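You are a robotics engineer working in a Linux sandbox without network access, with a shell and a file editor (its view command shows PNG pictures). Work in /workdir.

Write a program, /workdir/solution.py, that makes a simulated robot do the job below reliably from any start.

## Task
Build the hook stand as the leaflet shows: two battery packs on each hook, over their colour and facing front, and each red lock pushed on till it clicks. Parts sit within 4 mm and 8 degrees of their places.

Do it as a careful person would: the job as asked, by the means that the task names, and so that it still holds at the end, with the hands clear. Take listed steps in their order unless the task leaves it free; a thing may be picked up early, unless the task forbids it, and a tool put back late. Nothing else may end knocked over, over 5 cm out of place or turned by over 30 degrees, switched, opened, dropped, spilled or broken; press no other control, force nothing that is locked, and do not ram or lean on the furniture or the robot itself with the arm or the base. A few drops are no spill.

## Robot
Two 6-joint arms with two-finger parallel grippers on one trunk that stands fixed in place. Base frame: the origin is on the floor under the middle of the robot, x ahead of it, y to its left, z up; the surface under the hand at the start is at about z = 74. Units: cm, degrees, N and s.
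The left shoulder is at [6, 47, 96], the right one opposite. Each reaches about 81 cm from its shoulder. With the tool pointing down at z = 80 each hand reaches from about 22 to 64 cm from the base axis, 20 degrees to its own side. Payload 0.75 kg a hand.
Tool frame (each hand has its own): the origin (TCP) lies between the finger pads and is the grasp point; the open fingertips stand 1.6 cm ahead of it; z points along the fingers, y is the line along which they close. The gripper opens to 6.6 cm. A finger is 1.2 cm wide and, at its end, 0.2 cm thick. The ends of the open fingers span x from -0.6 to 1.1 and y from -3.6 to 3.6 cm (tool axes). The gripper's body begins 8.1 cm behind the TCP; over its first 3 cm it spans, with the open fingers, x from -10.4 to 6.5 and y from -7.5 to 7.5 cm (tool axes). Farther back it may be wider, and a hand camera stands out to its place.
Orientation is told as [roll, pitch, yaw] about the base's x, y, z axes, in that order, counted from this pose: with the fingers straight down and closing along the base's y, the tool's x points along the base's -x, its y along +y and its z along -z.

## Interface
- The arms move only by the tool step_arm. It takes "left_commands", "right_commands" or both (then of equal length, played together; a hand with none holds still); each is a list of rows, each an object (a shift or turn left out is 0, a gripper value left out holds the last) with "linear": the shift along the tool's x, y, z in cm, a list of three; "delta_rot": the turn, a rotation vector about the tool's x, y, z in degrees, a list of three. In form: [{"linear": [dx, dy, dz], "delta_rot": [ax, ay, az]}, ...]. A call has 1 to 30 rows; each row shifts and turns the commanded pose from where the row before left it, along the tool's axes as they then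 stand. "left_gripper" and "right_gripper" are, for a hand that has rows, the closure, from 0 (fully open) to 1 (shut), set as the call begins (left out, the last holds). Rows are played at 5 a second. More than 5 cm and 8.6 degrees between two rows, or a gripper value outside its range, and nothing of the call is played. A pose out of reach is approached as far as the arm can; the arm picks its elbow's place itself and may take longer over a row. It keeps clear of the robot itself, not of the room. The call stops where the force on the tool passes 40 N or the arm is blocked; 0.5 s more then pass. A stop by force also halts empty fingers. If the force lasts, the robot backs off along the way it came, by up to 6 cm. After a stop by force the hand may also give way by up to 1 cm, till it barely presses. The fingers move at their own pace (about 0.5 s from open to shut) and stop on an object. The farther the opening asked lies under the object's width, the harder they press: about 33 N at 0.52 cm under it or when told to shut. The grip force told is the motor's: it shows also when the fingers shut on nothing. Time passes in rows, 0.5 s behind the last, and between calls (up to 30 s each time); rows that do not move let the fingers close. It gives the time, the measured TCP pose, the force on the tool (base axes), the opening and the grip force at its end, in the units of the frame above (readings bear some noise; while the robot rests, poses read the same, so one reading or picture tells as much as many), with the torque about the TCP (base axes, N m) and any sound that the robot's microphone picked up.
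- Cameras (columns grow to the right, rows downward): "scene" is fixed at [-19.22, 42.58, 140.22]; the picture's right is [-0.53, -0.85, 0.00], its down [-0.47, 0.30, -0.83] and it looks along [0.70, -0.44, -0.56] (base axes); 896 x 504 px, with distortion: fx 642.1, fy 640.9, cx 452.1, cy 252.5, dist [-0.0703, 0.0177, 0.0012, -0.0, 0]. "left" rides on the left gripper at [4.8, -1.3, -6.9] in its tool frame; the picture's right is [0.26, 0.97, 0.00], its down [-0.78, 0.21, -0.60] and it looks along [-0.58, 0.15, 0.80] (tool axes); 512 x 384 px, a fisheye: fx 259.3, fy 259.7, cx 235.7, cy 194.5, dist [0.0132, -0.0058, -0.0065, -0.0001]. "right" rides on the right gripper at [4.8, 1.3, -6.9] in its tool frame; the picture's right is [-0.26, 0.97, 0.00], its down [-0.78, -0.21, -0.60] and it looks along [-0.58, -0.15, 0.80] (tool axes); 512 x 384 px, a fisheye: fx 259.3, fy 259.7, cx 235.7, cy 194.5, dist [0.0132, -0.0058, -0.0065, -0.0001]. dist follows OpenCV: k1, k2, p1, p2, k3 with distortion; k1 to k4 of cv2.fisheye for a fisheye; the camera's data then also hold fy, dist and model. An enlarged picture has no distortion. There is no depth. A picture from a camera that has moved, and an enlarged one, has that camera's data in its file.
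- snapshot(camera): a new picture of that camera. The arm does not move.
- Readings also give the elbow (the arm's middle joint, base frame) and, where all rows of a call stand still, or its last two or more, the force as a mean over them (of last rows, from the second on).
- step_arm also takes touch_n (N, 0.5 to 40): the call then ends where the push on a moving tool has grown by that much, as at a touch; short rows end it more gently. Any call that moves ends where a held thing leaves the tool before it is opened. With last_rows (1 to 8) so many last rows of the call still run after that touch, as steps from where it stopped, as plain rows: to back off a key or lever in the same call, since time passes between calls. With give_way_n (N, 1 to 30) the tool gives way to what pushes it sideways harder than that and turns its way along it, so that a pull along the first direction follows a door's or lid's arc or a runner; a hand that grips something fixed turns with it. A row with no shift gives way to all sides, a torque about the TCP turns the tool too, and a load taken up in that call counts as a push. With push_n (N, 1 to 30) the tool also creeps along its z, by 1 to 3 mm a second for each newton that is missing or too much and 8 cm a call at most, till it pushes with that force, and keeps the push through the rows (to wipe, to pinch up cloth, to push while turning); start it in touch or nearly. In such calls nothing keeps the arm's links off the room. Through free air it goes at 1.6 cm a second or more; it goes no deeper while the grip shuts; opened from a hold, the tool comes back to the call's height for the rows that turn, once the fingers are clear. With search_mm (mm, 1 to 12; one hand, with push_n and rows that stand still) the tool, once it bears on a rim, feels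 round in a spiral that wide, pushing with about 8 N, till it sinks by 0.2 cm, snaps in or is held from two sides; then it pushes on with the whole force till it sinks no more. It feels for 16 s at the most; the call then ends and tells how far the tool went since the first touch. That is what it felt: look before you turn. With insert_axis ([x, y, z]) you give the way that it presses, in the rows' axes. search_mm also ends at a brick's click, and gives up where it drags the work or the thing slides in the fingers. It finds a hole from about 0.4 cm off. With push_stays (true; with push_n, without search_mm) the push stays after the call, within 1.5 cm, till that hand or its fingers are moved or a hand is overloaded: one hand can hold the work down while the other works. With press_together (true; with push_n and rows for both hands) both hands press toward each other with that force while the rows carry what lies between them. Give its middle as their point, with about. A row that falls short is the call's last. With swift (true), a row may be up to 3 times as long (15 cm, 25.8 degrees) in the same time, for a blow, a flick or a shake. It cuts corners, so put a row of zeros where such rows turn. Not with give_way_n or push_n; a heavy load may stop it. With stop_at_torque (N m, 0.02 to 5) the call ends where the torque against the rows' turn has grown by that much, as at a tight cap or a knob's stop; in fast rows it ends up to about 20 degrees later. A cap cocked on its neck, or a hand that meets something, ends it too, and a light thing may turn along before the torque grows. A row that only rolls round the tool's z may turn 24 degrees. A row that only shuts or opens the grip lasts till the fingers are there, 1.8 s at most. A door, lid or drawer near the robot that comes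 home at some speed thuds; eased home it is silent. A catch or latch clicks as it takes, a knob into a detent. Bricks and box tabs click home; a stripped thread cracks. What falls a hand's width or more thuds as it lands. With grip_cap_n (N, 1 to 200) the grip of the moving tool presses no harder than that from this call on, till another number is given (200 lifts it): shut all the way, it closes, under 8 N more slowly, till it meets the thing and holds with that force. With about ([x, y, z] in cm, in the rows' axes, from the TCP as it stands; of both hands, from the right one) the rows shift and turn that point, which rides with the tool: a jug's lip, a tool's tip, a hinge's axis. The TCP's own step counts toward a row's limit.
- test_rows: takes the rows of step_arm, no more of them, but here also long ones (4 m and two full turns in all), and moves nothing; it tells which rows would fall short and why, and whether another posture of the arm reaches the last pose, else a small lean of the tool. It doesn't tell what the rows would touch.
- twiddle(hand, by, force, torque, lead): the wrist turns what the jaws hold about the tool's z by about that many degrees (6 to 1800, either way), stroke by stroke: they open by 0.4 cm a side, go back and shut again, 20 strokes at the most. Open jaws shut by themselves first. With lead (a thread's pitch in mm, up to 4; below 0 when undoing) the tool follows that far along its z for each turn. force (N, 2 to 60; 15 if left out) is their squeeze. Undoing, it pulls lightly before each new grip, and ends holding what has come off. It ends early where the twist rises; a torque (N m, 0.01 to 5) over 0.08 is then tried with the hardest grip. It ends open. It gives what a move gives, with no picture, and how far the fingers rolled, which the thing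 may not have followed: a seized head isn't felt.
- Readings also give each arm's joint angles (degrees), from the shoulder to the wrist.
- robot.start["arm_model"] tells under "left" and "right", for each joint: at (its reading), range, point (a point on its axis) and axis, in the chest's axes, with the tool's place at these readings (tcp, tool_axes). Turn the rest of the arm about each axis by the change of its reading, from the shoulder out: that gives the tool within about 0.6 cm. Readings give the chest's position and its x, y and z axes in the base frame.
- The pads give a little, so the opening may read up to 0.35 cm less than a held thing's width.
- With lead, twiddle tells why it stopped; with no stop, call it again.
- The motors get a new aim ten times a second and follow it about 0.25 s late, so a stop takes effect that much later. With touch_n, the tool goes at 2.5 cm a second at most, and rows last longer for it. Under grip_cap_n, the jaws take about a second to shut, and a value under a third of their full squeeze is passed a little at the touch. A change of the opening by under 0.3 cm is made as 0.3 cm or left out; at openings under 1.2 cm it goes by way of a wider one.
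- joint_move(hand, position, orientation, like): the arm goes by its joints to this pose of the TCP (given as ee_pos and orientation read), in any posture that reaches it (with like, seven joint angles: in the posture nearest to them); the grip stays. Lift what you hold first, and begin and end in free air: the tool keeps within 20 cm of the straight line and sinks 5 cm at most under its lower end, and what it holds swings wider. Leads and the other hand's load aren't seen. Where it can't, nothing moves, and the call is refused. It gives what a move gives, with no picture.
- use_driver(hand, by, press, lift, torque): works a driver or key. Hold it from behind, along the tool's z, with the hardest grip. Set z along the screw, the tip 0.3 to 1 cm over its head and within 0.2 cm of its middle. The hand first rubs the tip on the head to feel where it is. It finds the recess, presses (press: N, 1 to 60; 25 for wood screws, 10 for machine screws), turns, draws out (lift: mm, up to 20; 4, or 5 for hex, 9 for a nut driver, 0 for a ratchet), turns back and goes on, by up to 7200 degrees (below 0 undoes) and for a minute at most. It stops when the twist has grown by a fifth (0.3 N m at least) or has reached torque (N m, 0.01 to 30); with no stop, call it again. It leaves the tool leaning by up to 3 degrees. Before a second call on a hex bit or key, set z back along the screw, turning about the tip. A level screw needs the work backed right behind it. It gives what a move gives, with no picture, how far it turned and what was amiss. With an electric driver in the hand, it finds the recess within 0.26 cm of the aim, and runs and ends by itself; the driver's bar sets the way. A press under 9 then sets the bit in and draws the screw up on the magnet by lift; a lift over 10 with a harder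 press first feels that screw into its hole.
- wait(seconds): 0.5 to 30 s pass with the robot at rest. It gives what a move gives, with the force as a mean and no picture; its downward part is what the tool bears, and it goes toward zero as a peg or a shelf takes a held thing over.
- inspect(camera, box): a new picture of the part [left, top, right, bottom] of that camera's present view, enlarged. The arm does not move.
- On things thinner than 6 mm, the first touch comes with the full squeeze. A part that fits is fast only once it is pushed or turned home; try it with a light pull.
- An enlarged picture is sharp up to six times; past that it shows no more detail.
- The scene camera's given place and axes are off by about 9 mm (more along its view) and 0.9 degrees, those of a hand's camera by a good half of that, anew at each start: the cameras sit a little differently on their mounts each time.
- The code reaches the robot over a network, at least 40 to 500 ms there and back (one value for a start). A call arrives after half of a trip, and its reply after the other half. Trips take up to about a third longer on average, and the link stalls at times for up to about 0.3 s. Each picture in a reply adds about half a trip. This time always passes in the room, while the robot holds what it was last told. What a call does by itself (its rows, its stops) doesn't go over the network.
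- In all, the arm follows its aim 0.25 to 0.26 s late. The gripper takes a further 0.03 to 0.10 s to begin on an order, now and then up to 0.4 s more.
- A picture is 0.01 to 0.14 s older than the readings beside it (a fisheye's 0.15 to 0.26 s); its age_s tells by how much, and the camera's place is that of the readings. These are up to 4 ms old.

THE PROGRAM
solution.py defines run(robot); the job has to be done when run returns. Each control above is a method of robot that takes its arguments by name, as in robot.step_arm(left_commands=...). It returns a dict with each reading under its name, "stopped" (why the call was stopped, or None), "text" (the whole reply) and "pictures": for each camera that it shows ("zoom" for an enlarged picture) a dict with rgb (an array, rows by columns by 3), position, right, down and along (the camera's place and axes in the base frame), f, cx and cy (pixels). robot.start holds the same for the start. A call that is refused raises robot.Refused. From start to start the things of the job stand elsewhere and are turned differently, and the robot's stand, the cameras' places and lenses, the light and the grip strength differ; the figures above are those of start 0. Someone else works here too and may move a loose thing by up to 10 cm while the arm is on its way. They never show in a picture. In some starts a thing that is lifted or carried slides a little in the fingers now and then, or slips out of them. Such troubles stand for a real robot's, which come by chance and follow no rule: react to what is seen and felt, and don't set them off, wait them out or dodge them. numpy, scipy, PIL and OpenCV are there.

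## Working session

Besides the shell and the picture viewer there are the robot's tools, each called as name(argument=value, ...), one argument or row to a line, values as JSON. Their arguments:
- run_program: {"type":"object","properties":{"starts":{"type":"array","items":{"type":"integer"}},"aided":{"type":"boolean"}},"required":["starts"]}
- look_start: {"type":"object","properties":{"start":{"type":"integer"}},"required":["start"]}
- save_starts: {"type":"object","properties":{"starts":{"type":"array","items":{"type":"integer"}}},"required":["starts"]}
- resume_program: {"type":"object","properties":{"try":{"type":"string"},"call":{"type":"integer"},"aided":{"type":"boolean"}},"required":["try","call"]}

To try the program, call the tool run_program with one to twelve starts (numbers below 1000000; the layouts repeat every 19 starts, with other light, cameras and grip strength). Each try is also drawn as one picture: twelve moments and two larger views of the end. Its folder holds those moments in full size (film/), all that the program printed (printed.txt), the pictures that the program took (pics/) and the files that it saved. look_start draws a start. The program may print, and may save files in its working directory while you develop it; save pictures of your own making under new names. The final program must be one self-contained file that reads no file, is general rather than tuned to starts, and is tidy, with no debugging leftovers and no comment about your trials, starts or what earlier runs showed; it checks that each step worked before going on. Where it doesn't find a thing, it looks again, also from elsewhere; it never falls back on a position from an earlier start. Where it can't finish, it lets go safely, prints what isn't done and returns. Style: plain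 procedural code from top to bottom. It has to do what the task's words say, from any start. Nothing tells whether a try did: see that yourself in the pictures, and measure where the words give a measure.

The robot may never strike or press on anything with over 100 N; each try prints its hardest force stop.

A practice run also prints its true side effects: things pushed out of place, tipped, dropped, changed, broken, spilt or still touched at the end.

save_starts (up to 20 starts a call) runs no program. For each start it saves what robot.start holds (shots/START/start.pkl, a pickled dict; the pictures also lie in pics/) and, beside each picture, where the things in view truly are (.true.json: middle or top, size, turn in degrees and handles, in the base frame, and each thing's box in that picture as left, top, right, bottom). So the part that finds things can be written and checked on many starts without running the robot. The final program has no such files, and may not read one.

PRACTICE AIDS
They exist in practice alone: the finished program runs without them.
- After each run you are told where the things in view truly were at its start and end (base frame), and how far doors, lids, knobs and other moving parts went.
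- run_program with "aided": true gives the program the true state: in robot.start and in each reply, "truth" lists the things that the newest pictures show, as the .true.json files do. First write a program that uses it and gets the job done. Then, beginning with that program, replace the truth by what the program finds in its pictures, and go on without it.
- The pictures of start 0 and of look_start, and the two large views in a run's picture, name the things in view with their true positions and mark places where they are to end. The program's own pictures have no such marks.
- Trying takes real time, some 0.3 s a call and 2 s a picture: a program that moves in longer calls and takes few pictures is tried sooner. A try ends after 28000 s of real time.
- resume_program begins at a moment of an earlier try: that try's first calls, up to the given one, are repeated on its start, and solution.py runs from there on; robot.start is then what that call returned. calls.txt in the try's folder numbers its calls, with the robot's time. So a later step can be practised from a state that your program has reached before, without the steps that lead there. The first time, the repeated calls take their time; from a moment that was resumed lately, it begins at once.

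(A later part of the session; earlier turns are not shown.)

```bash
cd /workdir; cat src/e_steps.py; cat src/x_f.py; cat src/mock.py
```

```text
# ---------------------------------------------------------------- looking

def points_of(w, *names):
    return np.vstack([carry(where(w, name), w['nodes'][name]['shape']['points']) for name in names])


def look(w, eyes, *names, points=None):
    """Corrects the estimate by pictures of these things; returns the first one's support (None: not in view)."""
    points = points_of(w, names[0]) if points is None else points
    return observe(w, [take_picture(w, eye, points) for eye in eyes], names).get(names[0])


def confirm(w, eyes, *names, **options):
    support = look(w, eyes, *names, **options)
    if support is not None and support < 0.6:
        raise Setback('the %s is not where it was thought to be' % names[0])


def share_seen(scene, eye, points):
    return (cast(scene, eye, points - eye)[0] > 1 - 0.8 / norm(points - eye, axis=1)).mean()


def aim_camera(w, hand, points, unlike=(), busy=(), overview=False):
    """Moves a hand to where its camera has a free view of the points, from a side unlike these directions.

    It keeps clear of the busy bodies, too, and for an overview it stays high.  Returns whether it found such a place.
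    """
    target = (points.min(0) + points.max(0)) / 2
    ahead = np.array([(-4, 0, 21), (-7, 0, 28)] if overview else [(3.5, 0, 12), (3.5, 0, 20)])
    choices = box(np.arange(-180, 180, 22.5), np.arange(0, 46 if overview else 91, 15), (0, 90, 180, 270))
    tools = pose(target) @ spin('z', choices[:, 0]) @ spin('y', -choices[:, 1]) @ DOWN @ spin('z', choices[:, 2])
    tools = (tools[:, None] @ pose(-ahead)).reshape(-1, 4, 4)
    q, eyes = inverse(hand, tools), (tools @ w['nodes'][hand + ' camera']['T'])[:, :3, 3]
    costs = 0.6 * strain(q) + np.abs(q - joints(w, hand)).max(1) / 300
    costs[overview & (tools[:, 2, 3] < BOARD_TOP + 21)] = np.inf
    for direction in unlike:
        costs += 2 * (unit(target - eyes) @ direction) ** 4
    scene = obstacles(w, hand, more=busy)
    some = points[::max(len(points) // 30, 1)]
    for k in np.argsort(costs)[:min(200, np.isfinite(costs).sum())]:
        costs[k] -= 1 + 5 * share_seen(scene, eyes[k], some)
    for k in np.argsort(costs)[:min(80, np.isfinite(costs).sum())]:
        if arm_room(hand, q[k:k + 1], *hand_points(hand, w['nodes'][hand]['width']), scene)[0] > 1.8:
            travel(w, hand, q[k])
            return True
    return False


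def view_of(w, eye, points):
    return unit(points.mean(0) - where(w, eye + ' camera')[:3, 3])


# ---------------------------------------------------------------- handling parts

SQUEEZE = {'bar': 200, 'hook': 200, 'lock': 200, 'pack': 14}
TO_FINGERTIPS = pose((-0.35, 0, -1.6))      # the tool's pose, from the middle of its fingertips


def rename_frame(w, name, symmetry):
    """Describes a held part by its frame turned by one of its symmetries."""
    node = w['nodes'][name]
    w['nodes'][node['parent']]['grasp'] = turned(w['nodes'][node['parent']]['grasp'], symmetry)
    F = np.eye(len(w['P']))
    F[node['slot'], node['slot']] = adjoint(symmetry)
    w['P'] = F @ w['P'] @ F.T
    node['T'] = node['T'] @ inv(symmetry)


def may_have_slid(w, name, amount=1.0):
    """Admits that a held part may have turned or shifted between the pads."""
    hand = w['nodes'][name]['parent']
    loosen(w, name, amount * np.array([0.7, 2, 0.7, 0.1, 0.03, 0.1]), w['nodes'][hand]['grasp']['point'])


def clamp(w, hand, name, grasp):
    """The shut pads have centred the part; along them it keeps its place."""
    off = twist(where(w, name, hand) @ grasp.get('approach', grasp['tool'])) * [0, 1, 0, 1, 0, 1]
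    w['nodes'][hand]['grasp'] = dict(grasp)
    put(w, name, hand, untwist(off) @ inv(grasp['tool']), np.zeros(6))
    loosen(w, name, np.array([1.5, 2, 1.5, 0.15, 0.07, 0.15]) * (2 if 'approach' in grasp else 1), grasp['point'])


def still_holds(w, hand):
    arm = w['nodes'][hand]
    return held_by(w, hand) is not None and arm['width'] > max(arm['grasp']['width'] - 0.7, 0.1)


def open_and_back_off(w, hand, grasp):
    """Opens the hand, wider than it came if there is room for that, and draws it back."""
    scene, q = obstacles(w, hand), inverse(hand, backed_off(where(w, hand), np.array([0, 2, BACK_OFF])))
    openings = np.minimum(opening_for(grasp) + np.array([0, 0.8, 1.6]), FULL_OPENING)
    rooms = [arm_room(hand, q, *hand_points(hand, opening), scene).min() for opening in openings]
    set_grip(w, hand, openings[np.argmax(np.array(rooms) + 0.1 * openings)])
    go_straight(w, hand, backed_off(where(w, hand)), step=1.0)


def let_go(w, hand, name, parent):
    """Opens the hand, leaves the part with its new parent and backs off."""
    attach(w, name, parent)
    open_and_back_off(w, hand, w['nodes'][hand]['grasp'])


def grip(w, hand, name, grasp):
    """Closes the hand on a part that rests somewhere or that the other hand holds."""
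    node = w['nodes'][name]
    giver = node['parent'] if node['parent'] in SIDE else None
    eyes, tool = (hand, giver or 'scene'), grasp.get('approach', grasp['tool'])
    set_grip(w, hand, opening_for(grasp))
    travel(w, hand, backed_off(where(w, name) @ tool))
    for distance in (2.0, 0):
        confirm(w, eyes, name)
        settle(w, hand, backed_off(where(w, name) @ tool, distance), within=0.4 if distance else 0.2, step=1.0)
    confirm(w, [hand], name)
    if norm((where(w, hand, name) - tool)[:3, 3]) > 0.2:
        settle(w, hand, where(w, name) @ tool, within=0.15)
    set_grip(w, hand, 0, SQUEEZE[node['kind']['name']])
    if not -0.5 < w['nodes'][hand]['width'] - grasp['width'] < (0.9 if 'approach' in grasp else 0.3):
        open_and_back_off(w, hand, grasp)
        raise Setback('the %s hand missed the %s' % (hand, name))
    clamp(w, hand, name, grasp)
    if giver:
        open_and_back_off(w, giver, w['nodes'][giver]['grasp'])
        may_have_slid(w, name)
        confirm(w, eyes, name)
        rest(w, giver)


def pick_up(w, hand, name, grasp):
    """Grips a resting part and lifts it out of its holder, with a firmer pull if it binds; lets it be if it jams."""
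    holder, arm = w['nodes'][name]['parent'], w['nodes'][hand]
    grip(w, hand, name, grasp)
    start, drift = where(w, hand), arm['drift']
    for height in (1.2, 2.4, 3.6):
        if (where(w, hand) - start)[2, 3] < height or height > 3:
            go_straight(w, hand, pose(height * UP) @ start, step=0.6, pace=0.8, free=height > 2)
        if (where(w, hand) - start)[2, 3] < height - 0.9:
            arm['drift'] = drift
            if push(w, hand, start, UP, (6, 8, 10, 12, 12, 14), height + 0.6)[2] < height:
                go_straight(w, hand, start, step=0.6, pace=0.8, free=False)
                let_go(w, hand, name, holder)
                loosen(w, name, (2, 3, 2, 0.1, 0.15, 0.3))
                raise Setback('the %s jams' % name)
    may_have_slid(w, name)
    confirm(w, (hand, 'scene'), name)


def put_down(w, hand):
    """Sets what the hand holds on a free place of the board, if possible on a side that it will stay on."""
    name, arm = held_by(w, hand), w['nodes'][hand]
    part = w['nodes'][name]
    steady, _ = resting_turns(part['shape'])
    others = pose(turn=Rotation.random(20, RANDOM).as_rotvec(degrees=True)) @ pose(-part['shape']['points'].mean(0))
    others[:, 2, 3] -= carry(others, part['shape']['points'])[..., 2].min(1)
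    choices = box((-19, -16), np.arange(-16, 17, 4), np.arange(-180, 180, 30))
    turns = spin('z', choices[:, 2])[:, None] @ np.concatenate([steady, others])
    tools = ((where(w, 'kit') @ pose(choices * [1, 1, 0] + [0, 0, 0.25]))[:, None] @ turns).reshape(-1, 4, 4) @ inv(part['T'])
    q = inverse(hand, pose(np.outer((0, 4), (0, 0, 1))) @ tools[:, None])
    costs = strain(q).max(1) + 3 * tools[:, 2, 2] + np.tile(np.repeat((0, 6), (len(steady), len(others))), len(choices))
    scene, (points, margin) = obstacles(w, hand, [name]), hand_points(hand, opening_for(arm['grasp']))
    points, margin = np.vstack([points, carry(part['T'], part['shape']['points'])]), np.pad(margin, (0, len(part['shape']['points'])))
    for k in np.argsort(costs)[:np.isfinite(costs).sum()]:
        if arm_room(hand, q[k], points, margin, scene).min() > 0.1:
            travel(w, hand, q[k, 1])
            ease(w, hand, pose((0, 0, -0.2)) @ tools[k])
            let_go(w, hand, name, 'kit')
            rest(w, hand)
            part['lost'] = True
            return
    raise Setback('there is no place to put the %s down' % name)


def fingertip_hold(w, name, spots, hands, busy=()):
    """A hand and its tool poses for setting shut fingers on a thing, near the first of these spots.

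    The poses are in the thing's frame: touching it, above it, and farther off on a free straight line.
    """
    choices = box(range(len(spots)), np.arange(-90, 91, 22.5), (15, 30, 45, 58), np.arange(0, 360, 45))
    spots = np.array(spots, float)[choices[:, 0].astype(int)]
    tools = pose(spots) @ spin('z', choices[:, 1]) @ spin('y', -choices[:, 2]) @ DOWN @ spin('z', choices[:, 3]) @ TO_FINGERTIPS
    ways, T, best = pose(np.outer((0, 3), UP)) @ tools[:, None], where(w, name), (np.inf, None, None)
    for hand in hands:
        q, scene = inverse(hand, T @ ways), obstacles(w, hand, more=busy)
        costs = strain(q).max(1) + (norm(spots - spots[0], axis=1) / 7) ** 1.5 + (choices[:, 2] / 50) ** 2
        points, margin = hand_points(hand, 0)
        body = points[points[:, 2] < -0.4][::2], margin[points[:, 2] < -0.4][::2]
        for k in np.argsort(costs):
            if costs[k] >= best[0]:
                break
            room = arm_room(hand, q[k], *body, scene).min()
            cost = costs[k] + 3 * max(0.8 - room, 0)
            if room > 0.25 and cost < best[0]:
                back, aside = -tools[k, :3, 2], SIDE[hand] * LEFT
                for out in unit(np.array([back, back + UP, back + aside, back - AHEAD, aside - AHEAD])):
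                    line = pose(np.outer(np.arange(2, 11, 2), out)) @ ways[k, 1]
                    postures_out = inverse(hand, T @ line)
                    if reachable(postures_out, 1).all() and arm_room(hand, postures_out, *body, scene).min() > 0.4:
                        best = cost, hand, [*ways[k], line[-1]]
                        break
    if best[1] is None:
        raise Setback('no hand has room to press on the %s' % name)
    print('bear down', name, best[1], '%.1f' % best[0], carry(best[2][0], np.array([(0.35, 0, 1.6)]))[0].round(0), best[2][0][:3, 2].round(1), stamp())  #D
    return best[1:]


def bear_down(w, name, hand, poses, forces):
    """Sets the shut fingers on a thing and presses on it."""
    touching, above, outside = poses
    set_grip(w, hand, 0)
    travel(w, hand, where(w, name) @ outside)
    go_straight(w, hand, where(w, name) @ above, step=1.5)
    look(w, [hand], name, points=carry(where(w, name) @ touching, box(span(4), span(4), span(2, 1.6))))
    go_straight(w, hand, where(w, name) @ touching, step=0.7, pace=0.8, free=False)
    push(w, hand, where(w, hand), -UP, forces, 2.5)


def lift_off(w, name, hand, poses):
    """Takes pressing fingers off a thing, back the way they came."""
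    relax(w, hand)
    for T in poses[1:]:
        go_straight(w, hand, where(w, name) @ T, step=1.0)


def rake(w, name, count=3000):
    """Sets shut fingertips down behind a part and draws it some way toward the open front of the board."""
    points = points_of(w, name)
    ground, around, everything = points[:, 2].min(), fixtures(w, [name]), fixtures(w)
    body = points[points[:, 2] > ground + 0.6]
    turn, length = RANDOM.normal(0, 50, count), RANDOM.uniform(2.5, 7, count)
    along = -(where(w, 'kit') @ spin('z', turn))[:, :3, 0]
    anchors = (body.mean(0) + RANDOM.choice(body, count)) / 2
    offsets = body - anchors[:, None]
    ahead = np.einsum('npk,nk->np', offsets, along)
    in_lane = (offsets[..., :2] ** 2).sum(2) - ahead ** 2 < 1
    gap = RANDOM.uniform(0.8, 4, count)
    tips = anchors + along * ((ahead * in_lane).min(1) - gap)[:, None]
    lean = spin('z', RANDOM.uniform(-100, 100, count)) @ spin('y', -RANDOM.uniform(0, 60, count))
    tools = pose(tips) @ lean @ DOWN @ spin('z', RANDOM.uniform(0, 360, count)) @ TO_FINGERTIPS
    tools[:, 2, 3] += ground + 0.3 - carry(tools, FINGER_SECTIONS[0])[..., 2].min(1)
    strokes = along * (gap + length)[:, None]
    ways = pose(strokes[:, None] * np.c_[[0, 0, 0.5, 1, 1]] + np.outer((3, 0, 0, 0, 3), (0, 0, 1))) @ tools[:, None]
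    costs = np.array([strain(inverse(hand, ways)).max(1) for hand in SIDE]) + (turn / 50) ** 2 + 0.4 * (gap - length)
    for k in np.argsort(costs, axis=None)[:np.isfinite(costs).sum()]:
        hand, k = list(SIDE)[k // count], k % count
        q, fist = inverse(hand, ways[k]), hand_points(hand, 0)
        swept = points + np.outer(np.arange(0.5, length[k]), along[k])[:, None] + [0, 0, 0.3]
        if (arm_room(hand, q[:2], *fist, everything).min() > 0.1 and arm_room(hand, q[2:], *fist, around).min() > 0.1
                and clearance(around, swept).min() > 0):
            break
    else:
        raise Setback('no hand can get at the %s' % name)
    rest(w, OTHER[hand])
    set_grip(w, hand, 0)
    travel(w, hand, q[0])
    confirm(w, (hand, 'scene'), name)
    settle(w, hand, ways[k, 1], within=0.15, step=1.0)
    for T in blend(ways[k, 1], ways[k, 3], 1.5):
        go_straight(w, hand, T, step=0.5, pace=0.6)
        if norm((where(w, hand) - T)[:3, 3]) > 1.0:
            break
    go_straight(w, hand, pose((0, 0, 3) - 0.5 * along[k]) @ where(w, hand), step=1.0)
    put(w, name, 'kit', inv(where(w, 'kit')) @ pose(length[k] * along[k]) @ where(w, name), np.ones(6))


def fetch(w, name, way):
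    """Gets the part into a hand that can take it along its way; returns that hand."""
    for _ in range(5):
        holder = w['nodes'][name]['parent']
        cost, chain = plan(w, name, way, first_holds(w, name, False))
        if cost > 12 and holder not in SIDE:
            chain = min((cost, chain), plan(w, name, way, first_holds(w, name, True)), key=lambda entry: entry[0])[1]
        if chain is None:
            if holder in SIDE:
                put_down(w, holder)
            else:
                rake(w, name)
            raise Setback('no hand can take the %s to its place' % name)
        if holder not in SIDE:
            rest(w, OTHER[chain[0][0]])
            pick_up(w, chain[0][0], name, chain[0][1])
        elif len(chain) > 1:
            hand, grasp, part = chain[1]
            travel(w, holder, part @ inv(w['nodes'][name]['T']))
            may_have_slid(w, name)
            confirm(w, (holder, 'scene'), name)
            grip(w, hand, name, grasp)
        else:
            w['nodes'][holder]['grasp'] = chain[0][1]
            rename_frame(w, name, inv(chain[0][1]['symmetry']))
            return holder
    raise Setback('the %s goes from hand to hand in vain' % name)


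def tool_for(w, name, base, goal):
    """The tool pose that gives the held part this pose in the base's frame."""
    return where(w, base) @ goal @ inv(w['nodes'][name]['T'])


def misses(w, name, base, goal, points):
    """How far these points of the part are from where the goal pose has them, in the base's axes."""
    return carry(where(w, name, base), np.array(points, float)) - carry(goal, np.array(points, float))


def ease(w, hand, T, most=6.0, within=0.17):
    """Moves gently to the tool pose T, pushing with about so many N at most; True if it got there."""
    arm = w['nodes'][hand]
    drift = arm['drift']
    for _ in range(5):
        reply = go_straight(w, hand, T, step=0.5, pace=0.6)
        there = norm((where(w, hand) - T)[:3, 3]) < within
        if there or norm(reply.get(hand + '_mean force', reply[hand + '_contact_force'])) > most:
            break
    arm['drift'] = drift
    return there


_send_rows = send_rows
DROP = set()


def send_rows(w, hand, rows, **options):
    load = held_by(w, hand)
    if load in DROP and sum(norm(r.get('linear', 0)) for r in rows) > 18:
        DROP.remove(load); k = max(int(len(rows) * DBG['rng'].uniform(0.15, 0.7)), 1)
        _send_rows(w, hand, rows[:k], **options)
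        print('DROP', load, where(w, load, 'kit')[:3, 3], 'axis', where(w, load, 'kit')[:3, 0], stamp())
        take_readings(w, w['robot'].step_arm(**{hand + '_commands': rows[k:k + 1] + [{}] * 2, hand + '_gripper': 1 - min(w['nodes'][hand]['width'] + 1, 6.6) / 6.6}))
        set_grip(w, hand, 0); reset_aim(w, hand)
        raise Setback('dropped')
    return _send_rows(w, hand, rows, **options)


def run(robot):
    w = start_world(Spy(robot)); survey(w); checkpoint(w, 'survey')
    DBG['rng'] = np.random.default_rng(int(abs(robot.start['left_ee_pos'][0]) * 100))
    names = ['crossbar', 'hook 1', 'hook 2', 'hook 3', 'lock 1', 'lock 2', 'lock 3']
    DROP.update(['hook 2', 'hook 3', 'lock 1', 'lock 2', 'lock 3'])
    failed = []
    for name in names:
        if STEPS[name][0] in failed: failed.append(name); continue
        doubt = False
        for attempt in range(8):
            try:
                if doubt: take_stock(w, name)
                doubt = False
                do_step(w, name)
                checkpoint(w, name); break
            except Setback as e:
                print('SETBACK', e, stamp(), [w['nodes'][h]['width'] for h in SIDE]); checkpoint(w, 'setback ' + name); doubt = True
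                if 'nowhere' in str(e): break
        if not is_done(w, name):
            failed.append(name); clear_hands(w)
            if is_lost(w, name): del STEPS[name]
    clear_hands(w); say('failed', failed, stamp())
"""mock.py LAYOUT [events]: smoke test of solution.py on a kinematic mock (run in a scratch dir). events: drop:NAME nudge:NAME slide:NAME gone:NAME"""
import sys, os, pickle, shutil, numpy as np, cv2
L=int(sys.argv[1]); EV=[e.replace('_',' ').split(':') for e in sys.argv[2:]]
d='/workdir/runs/mock_start%d'%L; shutil.rmtree(d,ignore_errors=True); os.makedirs(d); os.chdir(d)
G={'__name__':'sol'}; exec(compile(open('/workdir/solution.py').read(),'/workdir/solution.py','exec'),G); globals().update({k:v for k,v in G.items() if k not in('__name__','print','sys')})
XY={0:(35.8,-5),1:(35.8,10),2:(40.8,0),3:(40.8,-5),4:(35.8,0),5:(40.8,5),6:(35.8,0),7:(35.8,5),8:(40.8,-10),9:(30.8,0),10:(40.8,10),11:(30.8,-5),12:(30.8,-5),13:(40.8,-5),14:(30.8,-10),15:(30.8,5),16:(40.8,0),17:(30.8,0),18:(45.8,5)}
BAR={1:(35.8,4.4,0),3:(38.7,-15.8,3),4:(31.7,-14.9,7),6:(31.7,-12.1,-9),7:(33.3,-.2,-4),10:(37.6,2.3,5),18:(41.6,-3.5,-7),9:(61.3,-9.4,1),8:(33.5,-18.5,-11),13:(33.4,3.1,-10)}
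rng=np.random.default_rng(L); COL=np.array(list(COLOURS.values()),np.float32)
class Mock:
    class Refused(Exception): pass
    def __init__(s):
        s.start=pickle.load(open('/workdir/shots/%d/start.pkl'%L,'rb')); s.w=w=start_world(s); N=w['nodes']; x,y=XY[L]; N['kit']['T']=pose((x+20,y,74.8)); s.heard=''
        if L in BAR:
            bx,by,a=BAR[L]; T=pose((bx,by,74.0 if L==9 else 74.8),(0,0,a))
            if L in(8,13): T=pose((bx,by,74.8),(0,0,a))@pose(turn=(0,90,0))@pose((0,0,-1.55))
            N['crossbar']['T']=inv(N['kit']['T'])@T
        s.aim={h:N[h]['tool'] for h in SIDE}
    def reply(s,stopped=None):
        r={'stopped':stopped,'text':'','heard':s.heard}; s.heard=''
        for h in SIDE:
            a=s.w['nodes'][h]; T=a['tool']; r.update({h+'_ee_pos':T[:3,3].tolist(),h+'_orientation':Rotation.from_matrix(T[:3,:3]@TOOL_DOWN).as_euler('xyz',degrees=True).tolist(),h+'_gripper_width':a['width'],h+'_joint angles':np.insert(a['q'],2,0),h+'_mean force':[0,0,0],h+'_contact_force':[0,0,0]})
        return r
    def move(s,h,T):
        s.aim[h]=T; q=inverse(h,T); a=s.w['nodes'][h]; q=q+SAG*gravity_torque(h,q); e=q-a['q']; band=DEAD_BAND+.07*np.abs(gravity_torque(h,q)); a['q']=a['q']+np.sign(e)*np.maximum(np.abs(e)-band,0); a['tool']=forward(h,a['q'])
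    def joint_move(s,hand,position,orientation,like):
        s.move(hand,tool_reading({hand+'_ee_pos':position,hand+'_orientation':orientation},hand)); return s.reply()
    def set(s,n,parent,T): s.w['nodes'][n].update(T=inv(where(s.w,parent))@T,parent=parent)
    def fall(s,n,keep=False):
        w=s.w; T=where(w,n); sh=w['nodes'][n]['shape']; R,A=resting_turns(sh); sc=scenery(thing_bodies(w,[n]))
        for k in range(500):
            p=where(w,n,'kit')[:3,3]*[1,1,0]+np.r_[rng.normal(size=2)*(2+k/20),0]; p[0]=max(p[0],-21)
            O=pose((0,0,-carry(T,sh['points'])[:,2].min()))@pose(-T[:3,3]*[1,1,0])@T if keep else spin('z',rng.uniform(0,360))@R[rng.choice(len(A),p=A/A.sum())]
            for z in (0,.6):
                C=where(w,'kit')@pose(p+[0,0,z])@O; c=clearance(sc,carry(pose((0,0,.1))@C,sh['points'])[None])[0]
                if 0.05<c<.15: s.set(n,'kit',C); return
    def event(s,kind,n):
        if [kind,n] in EV: EV.remove([kind,n]); print('EVENT',kind,n); return True
    def step_arm(s,**k):
        h='left' if 'left_commands' in k else 'right'; w=s.w; a=w['nodes'][h]; rows=k[h+'_commands']; assert 0<len(rows)<=30; load=held_by(w,h)
        if h+'_gripper' in k:
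            op=6.6*(1-k[h+'_gripper']); a['width']=op
            if load and op>0.1:
                base,goal=STEPS[load]; s.set(load,base,where(w,load))
                if distance_from_home(w,load)<.5: w['nodes'][load]['T']=goal
                else: s.fall(load,True)
            elif op<.1:
                T=where(w,h)
                for n in list(STEPS)[::-1]:
                    sc=scenery([b for b in thing_bodies(w) if b[0]==n]); P=box((0,.35,.7),0,np.linspace(.4,1.55,12)); t=[]
                    for sg in(1,-1):
                        eye=carry(T,np.array([(.35,sg*300,1.)]))[0]; t.append(np.min(cast(sc,eye,(carry(T,P)-eye)/300)[0]))
                    if np.isfinite(t[0]) and max(abs(300-t[0]),abs(300-t[1]))<3.4:
                        a['width']=600-t[0]-t[1]-.05; s.set(n,h,T@pose((0,-(t[1]-t[0])/2,0))@inv(T)@where(w,n)); break
        for i,r in enumerate(rows):
            lin,rot=r.get('linear',(0,0,0)),r.get('delta_rot',(0,0,0)); assert norm(lin)<=5 and norm(rot)<=8.6
            s.move(h,s.aim[h]@pose(lin,rot)); load=held_by(w,h)
            if load and i==5 and norm(lin)>1.5:
                if s.event('slide',load): w['nodes'][load]['T']=pose((.35,0,1),(0,35,0))@pose((-.35,0,-1))@w['nodes'][load]['T']
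                if s.event('drop',load): s.fall(load); a['width']=0; return s.reply('the held thing left the tool')
                if s.event('gone',load): s.set(load,'kit',pose((0,0,0))); a['width']=0; return s.reply('the held thing left the tool')
            if i==3 and not load:
                for kind,n in list(EV):
                    if kind=='nudge' and norm((where(w,n)-where(w,h))[:3,3])<(22 if n=='stand' else 12) and (n!='stand' or w['nodes']['hook 1']['parent']=='crossbar') and s.event(kind,n):
                        if n=='stand': w['nodes'][n]['T']=pose((-5,2,0),(0,0,8))@w['nodes'][n]['T']
                        else: s.fall(n,True)
        if any(r for r in rows):
            pts=carry(where(w,h),hand_points(h,a['width'])[0]); c=clearance(scenery(thing_bodies(w,[load])),pts[None])[0]
            if c<-.3: print('TOUCH',h,round(c,2),G.get('DBG',{}).get('calls'))
        return s.reply()
    def inspect(s,camera,box):
        lens=s.start['pictures'][camera]; assert box[2]>box[0] and box[3]>box[1],box
        B=np.array([(box[0],(box[1]+box[3])/2),(box[2],(box[1]+box[3])/2),((box[0]+box[2])/2,box[1]),((box[0]+box[2])/2,box[3])]); n=(B-[lens['cx'],lens['cy']])/lens['f']
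        if camera!='scene': r=norm(n,axis=1,keepdims=True)+1e-9; n=n/r*np.tan(r.clip(0,1.13))
        W,H=(896,506) if camera=='scene' else (512,512); f=min(W/np.ptp(n[:,0]),H/np.ptp(n[:,1])); c=np.array([W,H])/2-f*(n.min(0)+n.max(0))/2
        cam=where(s.w,camera+' camera'); Z=np.full((H,W),np.inf,np.float32); im=np.full((H,W,3),.35,np.float32); u=((np.arange(W)-c[0])/f).astype(np.float32); v=((np.arange(H)-c[1])/f).astype(np.float32)
        for name,sh,T in all_bodies(s.w):
            M=inv(cam)@T; PL=(sh['planes']@inv(M)).astype(np.float32)
            for k,C in enumerate(carry(M,sh['corners'])):
                if C[:,2].max()<.5: continue
                lo,hi=np.zeros(2,int),np.array([W,H])
                if C[:,2].min()>.3: p=C[:,:2]/C[:,2:]*f+c; lo,hi=np.clip(p.min(0),0,hi).astype(int),np.clip(p.max(0)+2,0,hi).astype(int)
                if (hi<=lo).any(): continue
                sl=np.s_[lo[1]:hi[1],lo[0]:hi[0]]; en=np.zeros(Z[sl].shape,np.float32); lv=en+1e9; shade=en.copy()
                for p in np.unique(PL[k],axis=0):
                    sp=p[0]*u[None,lo[0]:hi[0]]+p[1]*v[lo[1]:hi[1],None]+p[2]+1e-9; t=-p[3]/sp; m=(sp<0)&(t>en); en[m]=t[m]; shade[m]=.8+.2*(cam[:3,:3]@p[:3])@(-.4,.3,.85); lv=np.where(sp>0,np.minimum(lv,t),lv)
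                m=(en>0)&(en<lv)&(en<Z[sl]); Z[sl][m]=en[m]; col=COL[sh['material'][k]]
                if name in SIDE: col=COL[MATERIALS.index('black')]
                if 'pack' in name: col=COL[sh['material'][0]]*(1 if k<4 else .6)+(0 if k<4 else .12)
                im[sl][m]=shade[m][:,None]*col
                if 'pack' in name and k==0:
                    X=carry(inv(M),np.stack(np.broadcast_arrays(u[None,lo[0]:hi[0]]*en,v[lo[1]:hi[1],None]*en,en),-1)); im[sl][m&(X[...,0]>.12)&(abs(X[...,1])<2.3)&(abs(X[...,2]-2.2)<.6)]=.7
        im=cv2.GaussianBlur(im,(0,0),.7)+rng.normal(0,.005,im.shape)
        r=s.reply(); r['pictures']={'zoom':{'rgb':(im.clip(0,1)*255).astype(np.uint8),'f':f,'cx':c[0]+.25,'cy':c[1]+.25}}; return r
m=Mock()
def press(w,hand,T,force):
    if force[0]>15: w['snaps']+=1
    return G['play'](w,hand,inverse(hand,T)[None],free=False)
G['press']=press
G['run'](m)
print('truly off:',[n for n in STEPS if m.w['nodes'][n]['parent']!=STEPS[n][0]][:3],'unused',EV)
```

```bash
cd /workdir; cat src/g_search.py; cat /tmp/b41.sh; cat /tmp/t41.py
```

```text
# ---------------------------------------------------------------- searching for a thing

PATCHES = box((-20, 1), np.arange(-44, 45, 22), 0)
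GROUNDS = [MATERIALS.index(material) for material in ('table', 'board', 'dark')]


def fine_detail(picture, distance, bare):
    """From -1 to 1: how much each pixel well inside a bare area stands out from the centimetre or so around it."""
    size = 2 * int(np.clip(0.7 * picture['f'] / distance, 3, 20)) + 1
    around = cv2.medianBlur((255 * picture['image'] + 0.5).astype(np.uint8), size) / np.float32(255)
    detail = cv2.GaussianBlur(norm((tint(picture['image']) - tint(around)) * np.float32([1, 1, 3]), axis=2), (0, 0), 1.2)
    faint = np.maximum(0.012 + np.median(detail[bare]), 0.2 * cv2.dilate(detail, np.ones((size, size))))
    return np.where(cv2.erode(bare.astype(np.uint8), np.ones((7, 7))), detail / faint - 2.3, -1).clip(-1, 1)


def compare_with_ground(picture, camera, scene, material):
    """Two maps of a picture: the depth of the known things, and each pixel's strangeness.

    That is 1 where the pixel shows this material instead of the ground, -1 where it shows the ground, else about 0.
    Steel mirrors the ground, so for steel any fine detail counts too.
    """
    height, width = picture['image'].shape[:2]
    grid = box(np.linspace(3, height - 4, height // 7), np.linspace(3, width - 4, width // 7))[:, ::-1]
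    depth, hit = cast(scene, camera[:3, 3], np.c_[(grid - picture['centre']) / picture['f'], np.ones(len(grid))] @ camera[:3, :3].T)
    depth = cv2.resize(np.minimum(depth, 500).reshape(height // 7, -1).astype(np.float32), (width, height))

    def all_over(cells):
        cells = cv2.erode(cells.reshape(height // 7, -1).astype(np.uint8), np.ones((2, 2)))
        return cv2.resize(cells.astype(np.float32), (width, height)) > 0.9

    expected = np.where(hit < 0, VAGUE, scene['material'][hit])
    colour, strange = tint(cv2.GaussianBlur(picture['image'], (0, 0), 1.0)), np.zeros((height, width), np.float32)
    unsure = all_over(np.isin(expected, [VAGUE, *GROUNDS]) & np.isin(scene['owner'][hit], ('kit', 'stand')))
    least = np.ones((height, width), np.float32)
    for ground in GROUNDS:
        bare = all_over(expected == ground)
        if bare.sum() > 1500:
            some = colour[bare][::5]
            off = norm(some - TINTS[ground], axis=1)
            usual = np.median(some[off <= np.percentile(off, 70)], axis=0)
            change = colour - usual
            change[..., 2] *= np.where(change[..., 2] < 0, 0.3, 1)
            scatter = 0.02 + np.minimum(np.median(np.abs(change[bare][::5]), axis=0), 0.03)
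            differs = ((norm(change / scatter, axis=2) - 2) / 2.5).clip(0, 1)
            agrees = (0.7 + unit(change) @ unit((TINTS[material] - TINTS[ground]) * [1, 1, 0.5])).clip(0, 1)
            value = differs * (1 + agrees) - 1
            if MATERIALS[material] == 'steel':
                value = np.maximum(value, fine_detail(picture, np.median(depth[bare]), bare))
            strange[bare], least, unsure = value[bare], np.minimum(least, value), unsure & ~bare
    strange[unsure] = 0.5 * least[unsure]
    if norm(TINTS[material, :2]) > 0.5:
        other = all_over((expected > TABLE) & ~np.isin(expected, [material, *GROUNDS]))
        strange[other] = 1.5 * likeness(picture, MATERIALS[material])[other] - 0.5
    return {'depth': depth, 'strange': strange}


def post_cameras(w, name, points, unlike, overview):
    """Brings a free hand to where it sees these points of a thing; returns the cameras to use."""
    eyes = ['scene']
    for hand in sorted(SIDE, key=lambda hand: -SIDE[hand] * points[:, 1].mean()):
        if not held_by(w, hand) and len(eyes) == 1:
            if not held_by(w, OTHER[hand]):
                rest(w, OTHER[hand])
            eyes += [hand] * aim_camera(w, hand, points, unlike, overview=overview)
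    return eyes + [hand for hand in SIDE if held_by(w, hand) == name]


def search_views(w, name, points, unlike=()):
    """Views of these points from the scene camera and from a hand: (picture, camera's pose, known bodies) each."""
    eyes = post_cameras(w, name, points, unlike, w['nodes'][name]['parent'] not in SIDE)
    pictures = [take_picture(w, eye, points) for eye in eyes]
    observe(w, pictures)
    bodies, material = all_bodies(w), w['nodes'][name]['shape']['material'][0]
    cameras = [where(w, picture['camera']) for picture in pictures]
    return [(dict(picture, **compare_with_ground(picture, camera, scenery(bodies), material)), camera, bodies)
            for picture, camera in zip(pictures, cameras)]


def shaken(poses, middle, angle, shift):
    """The poses, each turned and shifted at random about a point of the thing."""
    size = RANDOM.uniform(0.2, 1.5, (len(poses), 1)) * RANDOM.normal(size=(len(poses), 6))
    return poses @ pose(middle) @ untwist(size * np.r_[np.broadcast_to(angle, 3), shift, shift, shift]) @ pose(-middle)


def lying_poses(shape, last, view, image, count=8000):
    """Poses in which a shape lies on the board, about as it last was or on any side, and covers a pixel that the map marks."""
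    picture, camera, _ = view
    rests, areas = resting_turns(shape)
    tumbled = spin('z', RANDOM.uniform(0, 360, count)) @ rests[RANDOM.choice(len(rests), count, p=areas ** 0.5 / (areas ** 0.5).sum())]
    upright = pose((0, 0, -carry(last, shape['points'])[:, 2].min())) @ last
    turns = np.concatenate([tumbled, spin('z', RANDOM.normal(0, 15, count // 4)) @ upright])
    anchors = carry(turns, RANDOM.choice(inner_points(shape), len(turns))[:, None])[:, 0]
    weight = image.ravel().astype(float).clip(1e-6) ** 3
    at = np.unravel_index(RANDOM.choice(len(weight), len(turns), p=weight / weight.sum()), image.shape)
    rays = np.c_[(np.c_[at[1], at[0]] - picture['centre']) / picture['f'], np.ones(len(turns))] @ camera[:3, :3].T
    spots = camera[:3, 3] + rays * ((BOARD_TOP + anchors[:, 2] - camera[2, 3]) / np.minimum(rays[:, 2], -0.05))[:, None]
    return pose(spots - anchors) @ turns


def inner_points(shape, count=80):
    """Points spread through the parts of a shape that have its own colour; wire, which shows best, gets more of them."""
    low, high = shape['corners'].min(1), shape['corners'].max(1)
    areas = np.sort(high - low)[:, 1:].prod(1) * (shape['material'] != VAGUE) * np.where(shape['material'] == WIRE, 7, 1)
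    solid = RANDOM.choice(len(areas), 2 * count, p=areas / areas.sum())
    points = RANDOM.uniform(low[solid], high[solid])
    return points[(np.einsum('npk,nk->np', shape['planes'][solid, :, :3], points) + shape['planes'][solid, :, 3]).max(1) < 0][:count]


def look_alikes(shape):
    """Turns of a shape that leave most of its outline where it is."""
    if WIRE in shape['material']:
        middle, turns = PEG @ pose((-4.2, 0, 0)), spin('z', (0, 180))[:, None] @ spin('x', np.arange(0, 360, 45))
    else:
        middle = pose((shape['points'].min(0) + shape['points'].max(0)) / 2)
        turns = np.concatenate([spin('x', (0, 90, 180, 270)), spin('y', (180,)), spin('z', (90, 180))])
    return middle @ turns.reshape(-1, 4, 4) @ inv(middle)


def telling_pixels(view, patch, size):
    """A view's strangeness within the patch (points in the base frame), played down in blobs well over this size."""
    picture, camera, _ = view
    strange = picture['strange']
    small = cv2.resize(strange.clip(0), None, fx=0.25, fy=0.25, interpolation=cv2.INTER_AREA)
    around = cv2.GaussianBlur(small, (0, 0), 0.25 * size * picture['f'] / norm(patch.mean(0) - camera[:3, 3]))
    lonely = (1 - 1.3 * cv2.resize(around, strange.shape[::-1])).clip(0)
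    corners = project(picture, carry(inv(camera), box(*zip(patch.min(0) - 3, patch.max(0) + 3)))).clip(-1e4, 1e4)
    within = cv2.fillConvexPoly(np.zeros_like(strange), cv2.convexHull(corners.astype(np.int32)), 1)
    return cv2.GaussianBlur(strange * np.where(strange > 0, lonely * within, 0.6).astype(np.float32), (0, 0), 1.2)


def strangeness_at(view, image, points):
    """A map's values at sets of points (base frame); zero at those that are hidden or outside the picture."""
    picture, camera, _ = view
    points = carry(inv(camera), points)
    at = project(picture, points)
    seen = ((at > 0) & (at < image.shape[::-1])).all(2) & (points[..., 2] < pixels(picture['depth'], at) + 1.5)
    return pixels(image, at) * seen


def guess_poses(w, name, views, last, patch):
    """Scores and poses, best first, in which the thing would explain the strange pixels that the views have in a patch."""
    shape, held = w['nodes'][name]['shape'], w['nodes'][name]['parent'] in SIDE
    points, middle = inner_points(shape), shape['points'].mean(0)
    area_form = inv(np.cov(points.T))
    area_form /= np.linalg.eigvalsh(area_form).max()      # gives the square of the share of its area that is seen
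    size = 0.9 if WIRE in shape['material'] else min(norm(points - middle, axis=1).max(), 5)
    maps = [telling_pixels(view, patch, size) for view in views]
    poses = [last[None], shaken(np.tile(last, (1500, 1, 1)), middle, 25, 1.5)]
    if held:
        pinch = where(w, w['nodes'][name]['parent']) @ pose((0.35, 0, 1.1))
        slides = pose(RANDOM.normal(size=(4000, 3)) * [0.7, 0, 0.7]) @ spin('y', RANDOM.normal(0, 50, 4000))
        poses.append(pinch @ slides @ inv(pinch) @ last)
    else:
        poses += [lying_poses(shape, last, view, image) for view, image in zip(views, maps)]
    poses = np.concatenate(poses)
    arms = np.sqrt(np.var(points, axis=0).sum() - np.var(points, axis=0))
    for step in (1.0, 1.0, 0.8, 0.6, 0.5, 0.4, 0.3, 0.2, 0.1):
        score = np.zeros(len(poses))
        for view, image in zip(views, maps):
            covered = np.concatenate([strangeness_at(view, image, carry(some, points)).mean(1) for some in np.array_split(poses, 4)])
            sight = unit((inv(poses) @ view[1])[:, :3, 3])
            score += covered * (((sight @ area_form) * sight).sum(1) + 0.05) ** 0.35
        centres, lowest = carry(poses, middle[None])[:, 0], carry(poses, points)[..., 2].min(1) - BOARD_TOP
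        afloat = (lowest - 1).clip(0, 2) * (norm(centres - carry(last, middle[None]), axis=1) > 4) * (not held)
        score -= 0.5 * (-0.9 - lowest).clip(0) + 0.1 * afloat
        order = np.argsort(-score)
        niche = np.round(np.c_[centres / 3, poses[:, :3, :2].reshape(-1, 6) / 0.7])[order]
        best = order[np.sort(np.unique(niche, axis=0, return_index=True)[1])][:150]
        score, kept = score[best], poses[best]
        angles = step * np.minimum(np.degrees(0.5 / arms), 20)
        poses = np.concatenate([kept, shaken(np.repeat(kept, 20, 0), middle, angles, step * 0.6), *(kept[:30, None] @ look_alikes(shape))])
    return score, kept


def plausibility(w, name, T):
    """Near 1 if a loose thing at this pose rests on something; less if it floats, sinks in or stands on its head."""
    node = w['nodes'][name]
    if node['parent'] in SIDE:
        return 1
    gap = clearance(fixtures(w), carry(T, node['shape']['points'])[None])[0]
    return (0.5 + 0.5 / (1 + (gap / 0.4) ** 2)) * (0.3 if name == 'crossbar' and T[2, 2] < -0.7 else 1)


def fit_anew(w, name, views, starts):
    """Fits the thing to the views from each starting pose; returns the best merit, support and pose."""
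    shape, best = w['nodes'][name]['shape'], (0, 0, None)
    spread, inner = np.var(shape['points'], axis=0), inner_points(shape, 300)
    turns = np.minimum(np.degrees(0.4 / np.sqrt(spread.sum() - spread)), 10)
    slack = covariance({'T': np.eye(4)}, np.r_[turns, 0.4, 0.4, 0.4], shape['points'].mean(0))
    prior = np.kron(np.ones((len(views), len(views))) + 0.02 * np.eye(len(views)), slack)
    for T in starts:
        result = fit([(picture, camera, [(name, shape, T)], bodies) for picture, camera, bodies in views], prior, search=2.0)
        if result:
            T = T @ untwist(result['twist'].mean(0))
            values = np.hstack([strangeness_at(view, view[0]['strange'], carry(T, inner)[None]) for view in views])
            evidence = values.sum() / (np.abs(values).sum() + 10)
            merit = (result['support'] - 0.5) * result['points'] ** 0.5 * (1 + evidence) / 2 * plausibility(w, name, T)
            if merit > best[0] and evidence > -0.1:
                best = merit, result['support'], T
    return best


def identify(w, name, views, last, patch):
    """The thing's pose in the views, or None if nothing there has its outline."""
    found = fit_anew(w, name, views, [last, *guess_poses(w, name, views, last, patch)[1][:10]])
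    if found[1] < 0.5:
        return None
    merit, support, T = max(found, fit_anew(w, name, views, found[2] @ look_alikes(w['nodes'][name]['shape'])), key=lambda entry: entry[0])
    print('   identify', name, '%.1f %.2f' % found[:2], '%.1f %.2f' % (merit, support), twist(inv(where(w, 'kit')) @ T))  #D
    if support < 0.72 or merit < 2:
        return None
    alike = 0.15 * T[:3, 0] @ where(w, name)[:3, 0]
    if 'pack' in name: print('   votes %.2f alike %.2f' % (front_votes(name, T, views), alike))  #D
    if 'pack' in name and front_votes(name, T, views) + alike < 0 or 'lock' in name and alike < 0:
        return T @ spin('z', 180)
    return T


def children_of(w, name):
    return [child for child in STEPS if w['nodes'][child]['parent'] == name and not is_lost(w, child)]


def still_mounted(w, name):
    """Whether a close look, from one of two sides, shows a mounted part or what hangs on it where it was."""
    w['nodes'][name]['lost'] = False
    children = children_of(w, name)
    points, unlike = points_of(w, name, *children), [UP]
    for _ in range(2):
        loosen(w, name, MOUNTING[kind_of(w, name)][4])
        eyes = post_cameras(w, name, points, unlike, False)
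        support = observe(w, [take_picture(w, eye, points) for eye in eyes], [name])
        unlike.append(view_of(w, eyes[-1], points))
        print('   still mounted?', name, {n: round(support.get(n, -1), 2) for n in [name] + children}, '%.2f' % distance_from_home(w, name))  #D
        if is_engaged(w, name) and max(support.get(name, 0) + 0.1, np.median([support.get(child, 0) for child in children] or 0)) > 0.8:
            return True
    return False


def note_found(w, name, T, pictures):
    """Enters a thing that has been found in the estimate, with what it rests on; a fallen hook has shed its load."""
    node = w['nodes'][name]
    parent = node['parent'] if node['parent'] in SIDE else 'kit'
    if parent == 'kit' and ('pack' in name or T[:3, 0] @ where(w, name)[:3, 0] < 0.8):
        node['either way round'] = True
    put(w, name, parent, inv(where(w, parent)) @ T, (2, 2, 2, 0.15, 0.15, 0.15))
    node['lost'] = False
    measure(w, pictures, [name])
    if parent == 'kit' and name in STEPS and not is_lost(w, STEPS[name][0]) and is_engaged(w, name):
        attach(w, name, STEPS[name][0])
    elif 'hook' in name:
        for child in children_of(w, name):
            attach(w, child, 'kit')
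            w['nodes'][child]['lost'] = True


def search(w, name):
    """Finds a thing anew, patch by patch outward from where it last was, and on a second round from other sides."""
    node = w['nodes'][name]
    if name in STEPS and node['parent'] == STEPS[name][0] and still_mounted(w, name):
        return
    node['lost'], last, held = True, where(w, name), node['parent'] in SIDE
    corners = box(span(13), span(13), (0, 4))
    places = carry(where(w, 'kit'), PATCHES)
    places = [last[:3, 3] * [1, 1, 0] + [0, 0, BOARD_TOP], *places[np.argsort(norm(places - last[:3, 3], axis=1))]]
    patches = [points_of(w, name)] if held else [np.vstack([corners + places[0], points_of(w, name)])] + [corners + p for p in places[1:]]
    seen_from = [[] for _ in patches]
    for k in list(range(len(patches))) * 2:
        views = search_views(w, name, patches[k], seen_from[k])
        seen_from[k].append(unit(patches[k].mean(0) - views[-1][1][:3, 3]))
        score, poses = guess_poses(w, name, views, last, patches[k])
        candidates = [last] if k == 0 and fit_anew(w, name, views, [last])[1] > 0.65 else []
        for T in poses[score > 0.22]:
            if len(candidates) < 2 and all(norm((T - other)[:3, 3]) > 10 for other in candidates):
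                candidates.append(T)
        print('   patch', k, len(views), '%.2f' % score[0], twist(inv(where(w, 'kit')) @ poses[0]), len(candidates), stamp())  #D
        for T in candidates:
            around = np.vstack([carry(T, node['shape']['points']) + margin for margin in (2, -2)])
            closer = search_views(w, name, around, seen_from[k][-1:])
            T = identify(w, name, closer + views[1:], T if norm((T - last)[:3, 3]) > 3 else last, around)
            if T is not None:
                note_found(w, name, T, [view[0] for view in closer])
                return
    if held:
        put_down(w, node['parent'])
    raise Setback('the %s is nowhere to be seen' % name)
export OMP_NUM_THREADS=1; cd /tmp; (python /tmp/t41.py $1 0 2 > /tmp/o0 2>&1 &  python /tmp/t41.py $1 1 2 > /tmp/o1 2>&1; wait); cat /tmp/o0 /tmp/o1 | sort -n
# offline benchmark of the search: for each drop, the recorded groups of views that show the true place
import sys,re,glob
src=open('/workdir/src/view.py').read().split("if __name__")[0]; exec(src)
LOG=[]
def print(*a): LOG.append(a)
def cases():
    out=[]
    for run in sorted(glob.glob('/workdir/runs/027_start*')+glob.glob('/workdir/runs/028_start*')):
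        L=open(run+'/log.txt').read().split('\n'); run=os.path.basename(run)
        for i,l in enumerate(L):
            if l.startswith('DROP'):
                name=re.match(r'DROP (.*?) \[',l)[1]; a=int(re.search(r' p(\d+)',l)[1])+1
                e=next(m for m in L[i+1:] if m.startswith('found') or 'nowhere' in m); b=int(re.search(r' p(\d+)',e)[1])
                if ' on right' in e or ' on left' in e: continue
                tr=pickle.load(open('/workdir/runs/%s/st/%03d.pkl'%(run,b),'rb'))[3]
                out.append((run,name,a,b,e.startswith('found')))
    return out
def truth_of(run,name,a,b):
    old=pickle.load(open('/workdir/runs/%s/st/%03d.pkl'%(run,a-1),'rb'))[3]; kn=KN[name.split()[-2]]
    olds=[t['centre'] for n in range(max(a-30,1),a) for t in pickle.load(open('/workdir/runs/%s/st/%03d.pkl'%(run,n),'rb'))[3] or [] if t['name']==kn]
    for n in range(min(b,a+25),a-1,-1):
        for t in pickle.load(open('/workdir/runs/%s/st/%03d.pkl'%(run,n),'rb'))[3] or []:
            if t['name']==kn and 70<t['centre'][2]<82 and norm(np.array(olds)-t['centre'],axis=1).min()>0.5: return np.array(t['centre']),t
    return None,None
def views_of(run,name,ns):
    pics=[load(run,n)[1] for n in ns]; w=_W[0]; observe(w,pics); DBG['log'].clear()
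    bodies,material=all_bodies(w),w['nodes'][name]['shape']['material'][0]
    return w,[(dict(p,**compare_with_ground(p,where(w,p['camera']),scenery(bodies),material)),where(w,p['camera']),bodies) for p in pics]
def groups(run,a,b):
    g=[]
    for n in range(a,b+1):
        c=pickle.load(open('/workdir/runs/%s/st/%03d.pkl'%(run,n),'rb'))[0]['camera']
        if c[0]=='s' or not g: g.append([n])
        else: g[-1].append(n)
    return [x for x in g if len(x)>1]
def mid(w,name,T):
    P=w['nodes'][name]['shape']['points']; return carry(T,((P.min(0)+P.max(0))/2)[None])[...,0,:]
def shows(run,ns,P):
    s=[]
    for n in ns:
        w,pic=load(run,n); cam=where(w,pic['camera']); Q=P+box(span(2),span(2),0.8); X=carry(inv(cam),Q); at=project(pic,X)
        inside=((at>0)&(at<pic['image'].shape[1::-1])).all(1)&(X[:,2]>0)
        s.append(inside.mean()*share_seen(scenery(all_bodies(w)),cam[:3,3],Q))
    return s
if __name__=='__main__':
    if not os.path.exists('/tmp/cases.pkl'):
        C=[]
        for run,name,a,b,ok in cases():
            P,t=truth_of(run,name,a,b)
            if P is None: continue
            G=[g for g in groups(run,a,min(b,a+40)) if sum(shows(run,g,P))>=0.75][:3]
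            C.append((run,name,P,t,G,ok))
        pickle.dump(C,open('/tmp/cases.pkl','wb'))
    C=pickle.load(open('/tmp/cases.pkl','rb')); tot=np.zeros(3); t0=time.time()
    for k,(run,name,P,t,G,ok) in enumerate(C):
        if sys.argv[1] not in name or k%int(sys.argv[3])!=int(sys.argv[2]): continue
        o=[]
        for g in G:
            w,V=views_of(run,name,g); last=where(w,name); patch=box(span(13),span(13),(0,4))+[P[0]+5,P[1]-5,74.8]; sc,po=guess_poses(w,name,V,last,patch); d=norm(mid(w,name,po)-P,axis=1)
            T=identify(w,name,V,po[0],np.vstack([carry(po[0],w['nodes'][name]['shape']['points'])+m for m in (2,-2)])); e=None if T is None else norm(mid(w,name,T)-P)
            tot+=[1,d[0]<4 and sc[0]>0.22,e is not None and e<1.5]
            o.append('p%d g%.2f/%.1f id %s %s'%(g[0],sc[0],d[0],'-' if e is None else '%.1f'%e,'(%s)'%LOG[0][3] if LOG else '')); LOG.clear()
        say(k,run[9:],name,'ok' if ok else 'LOST',' | '.join(o))
    say(tot,'%.0fs'%(time.time()-t0))
```

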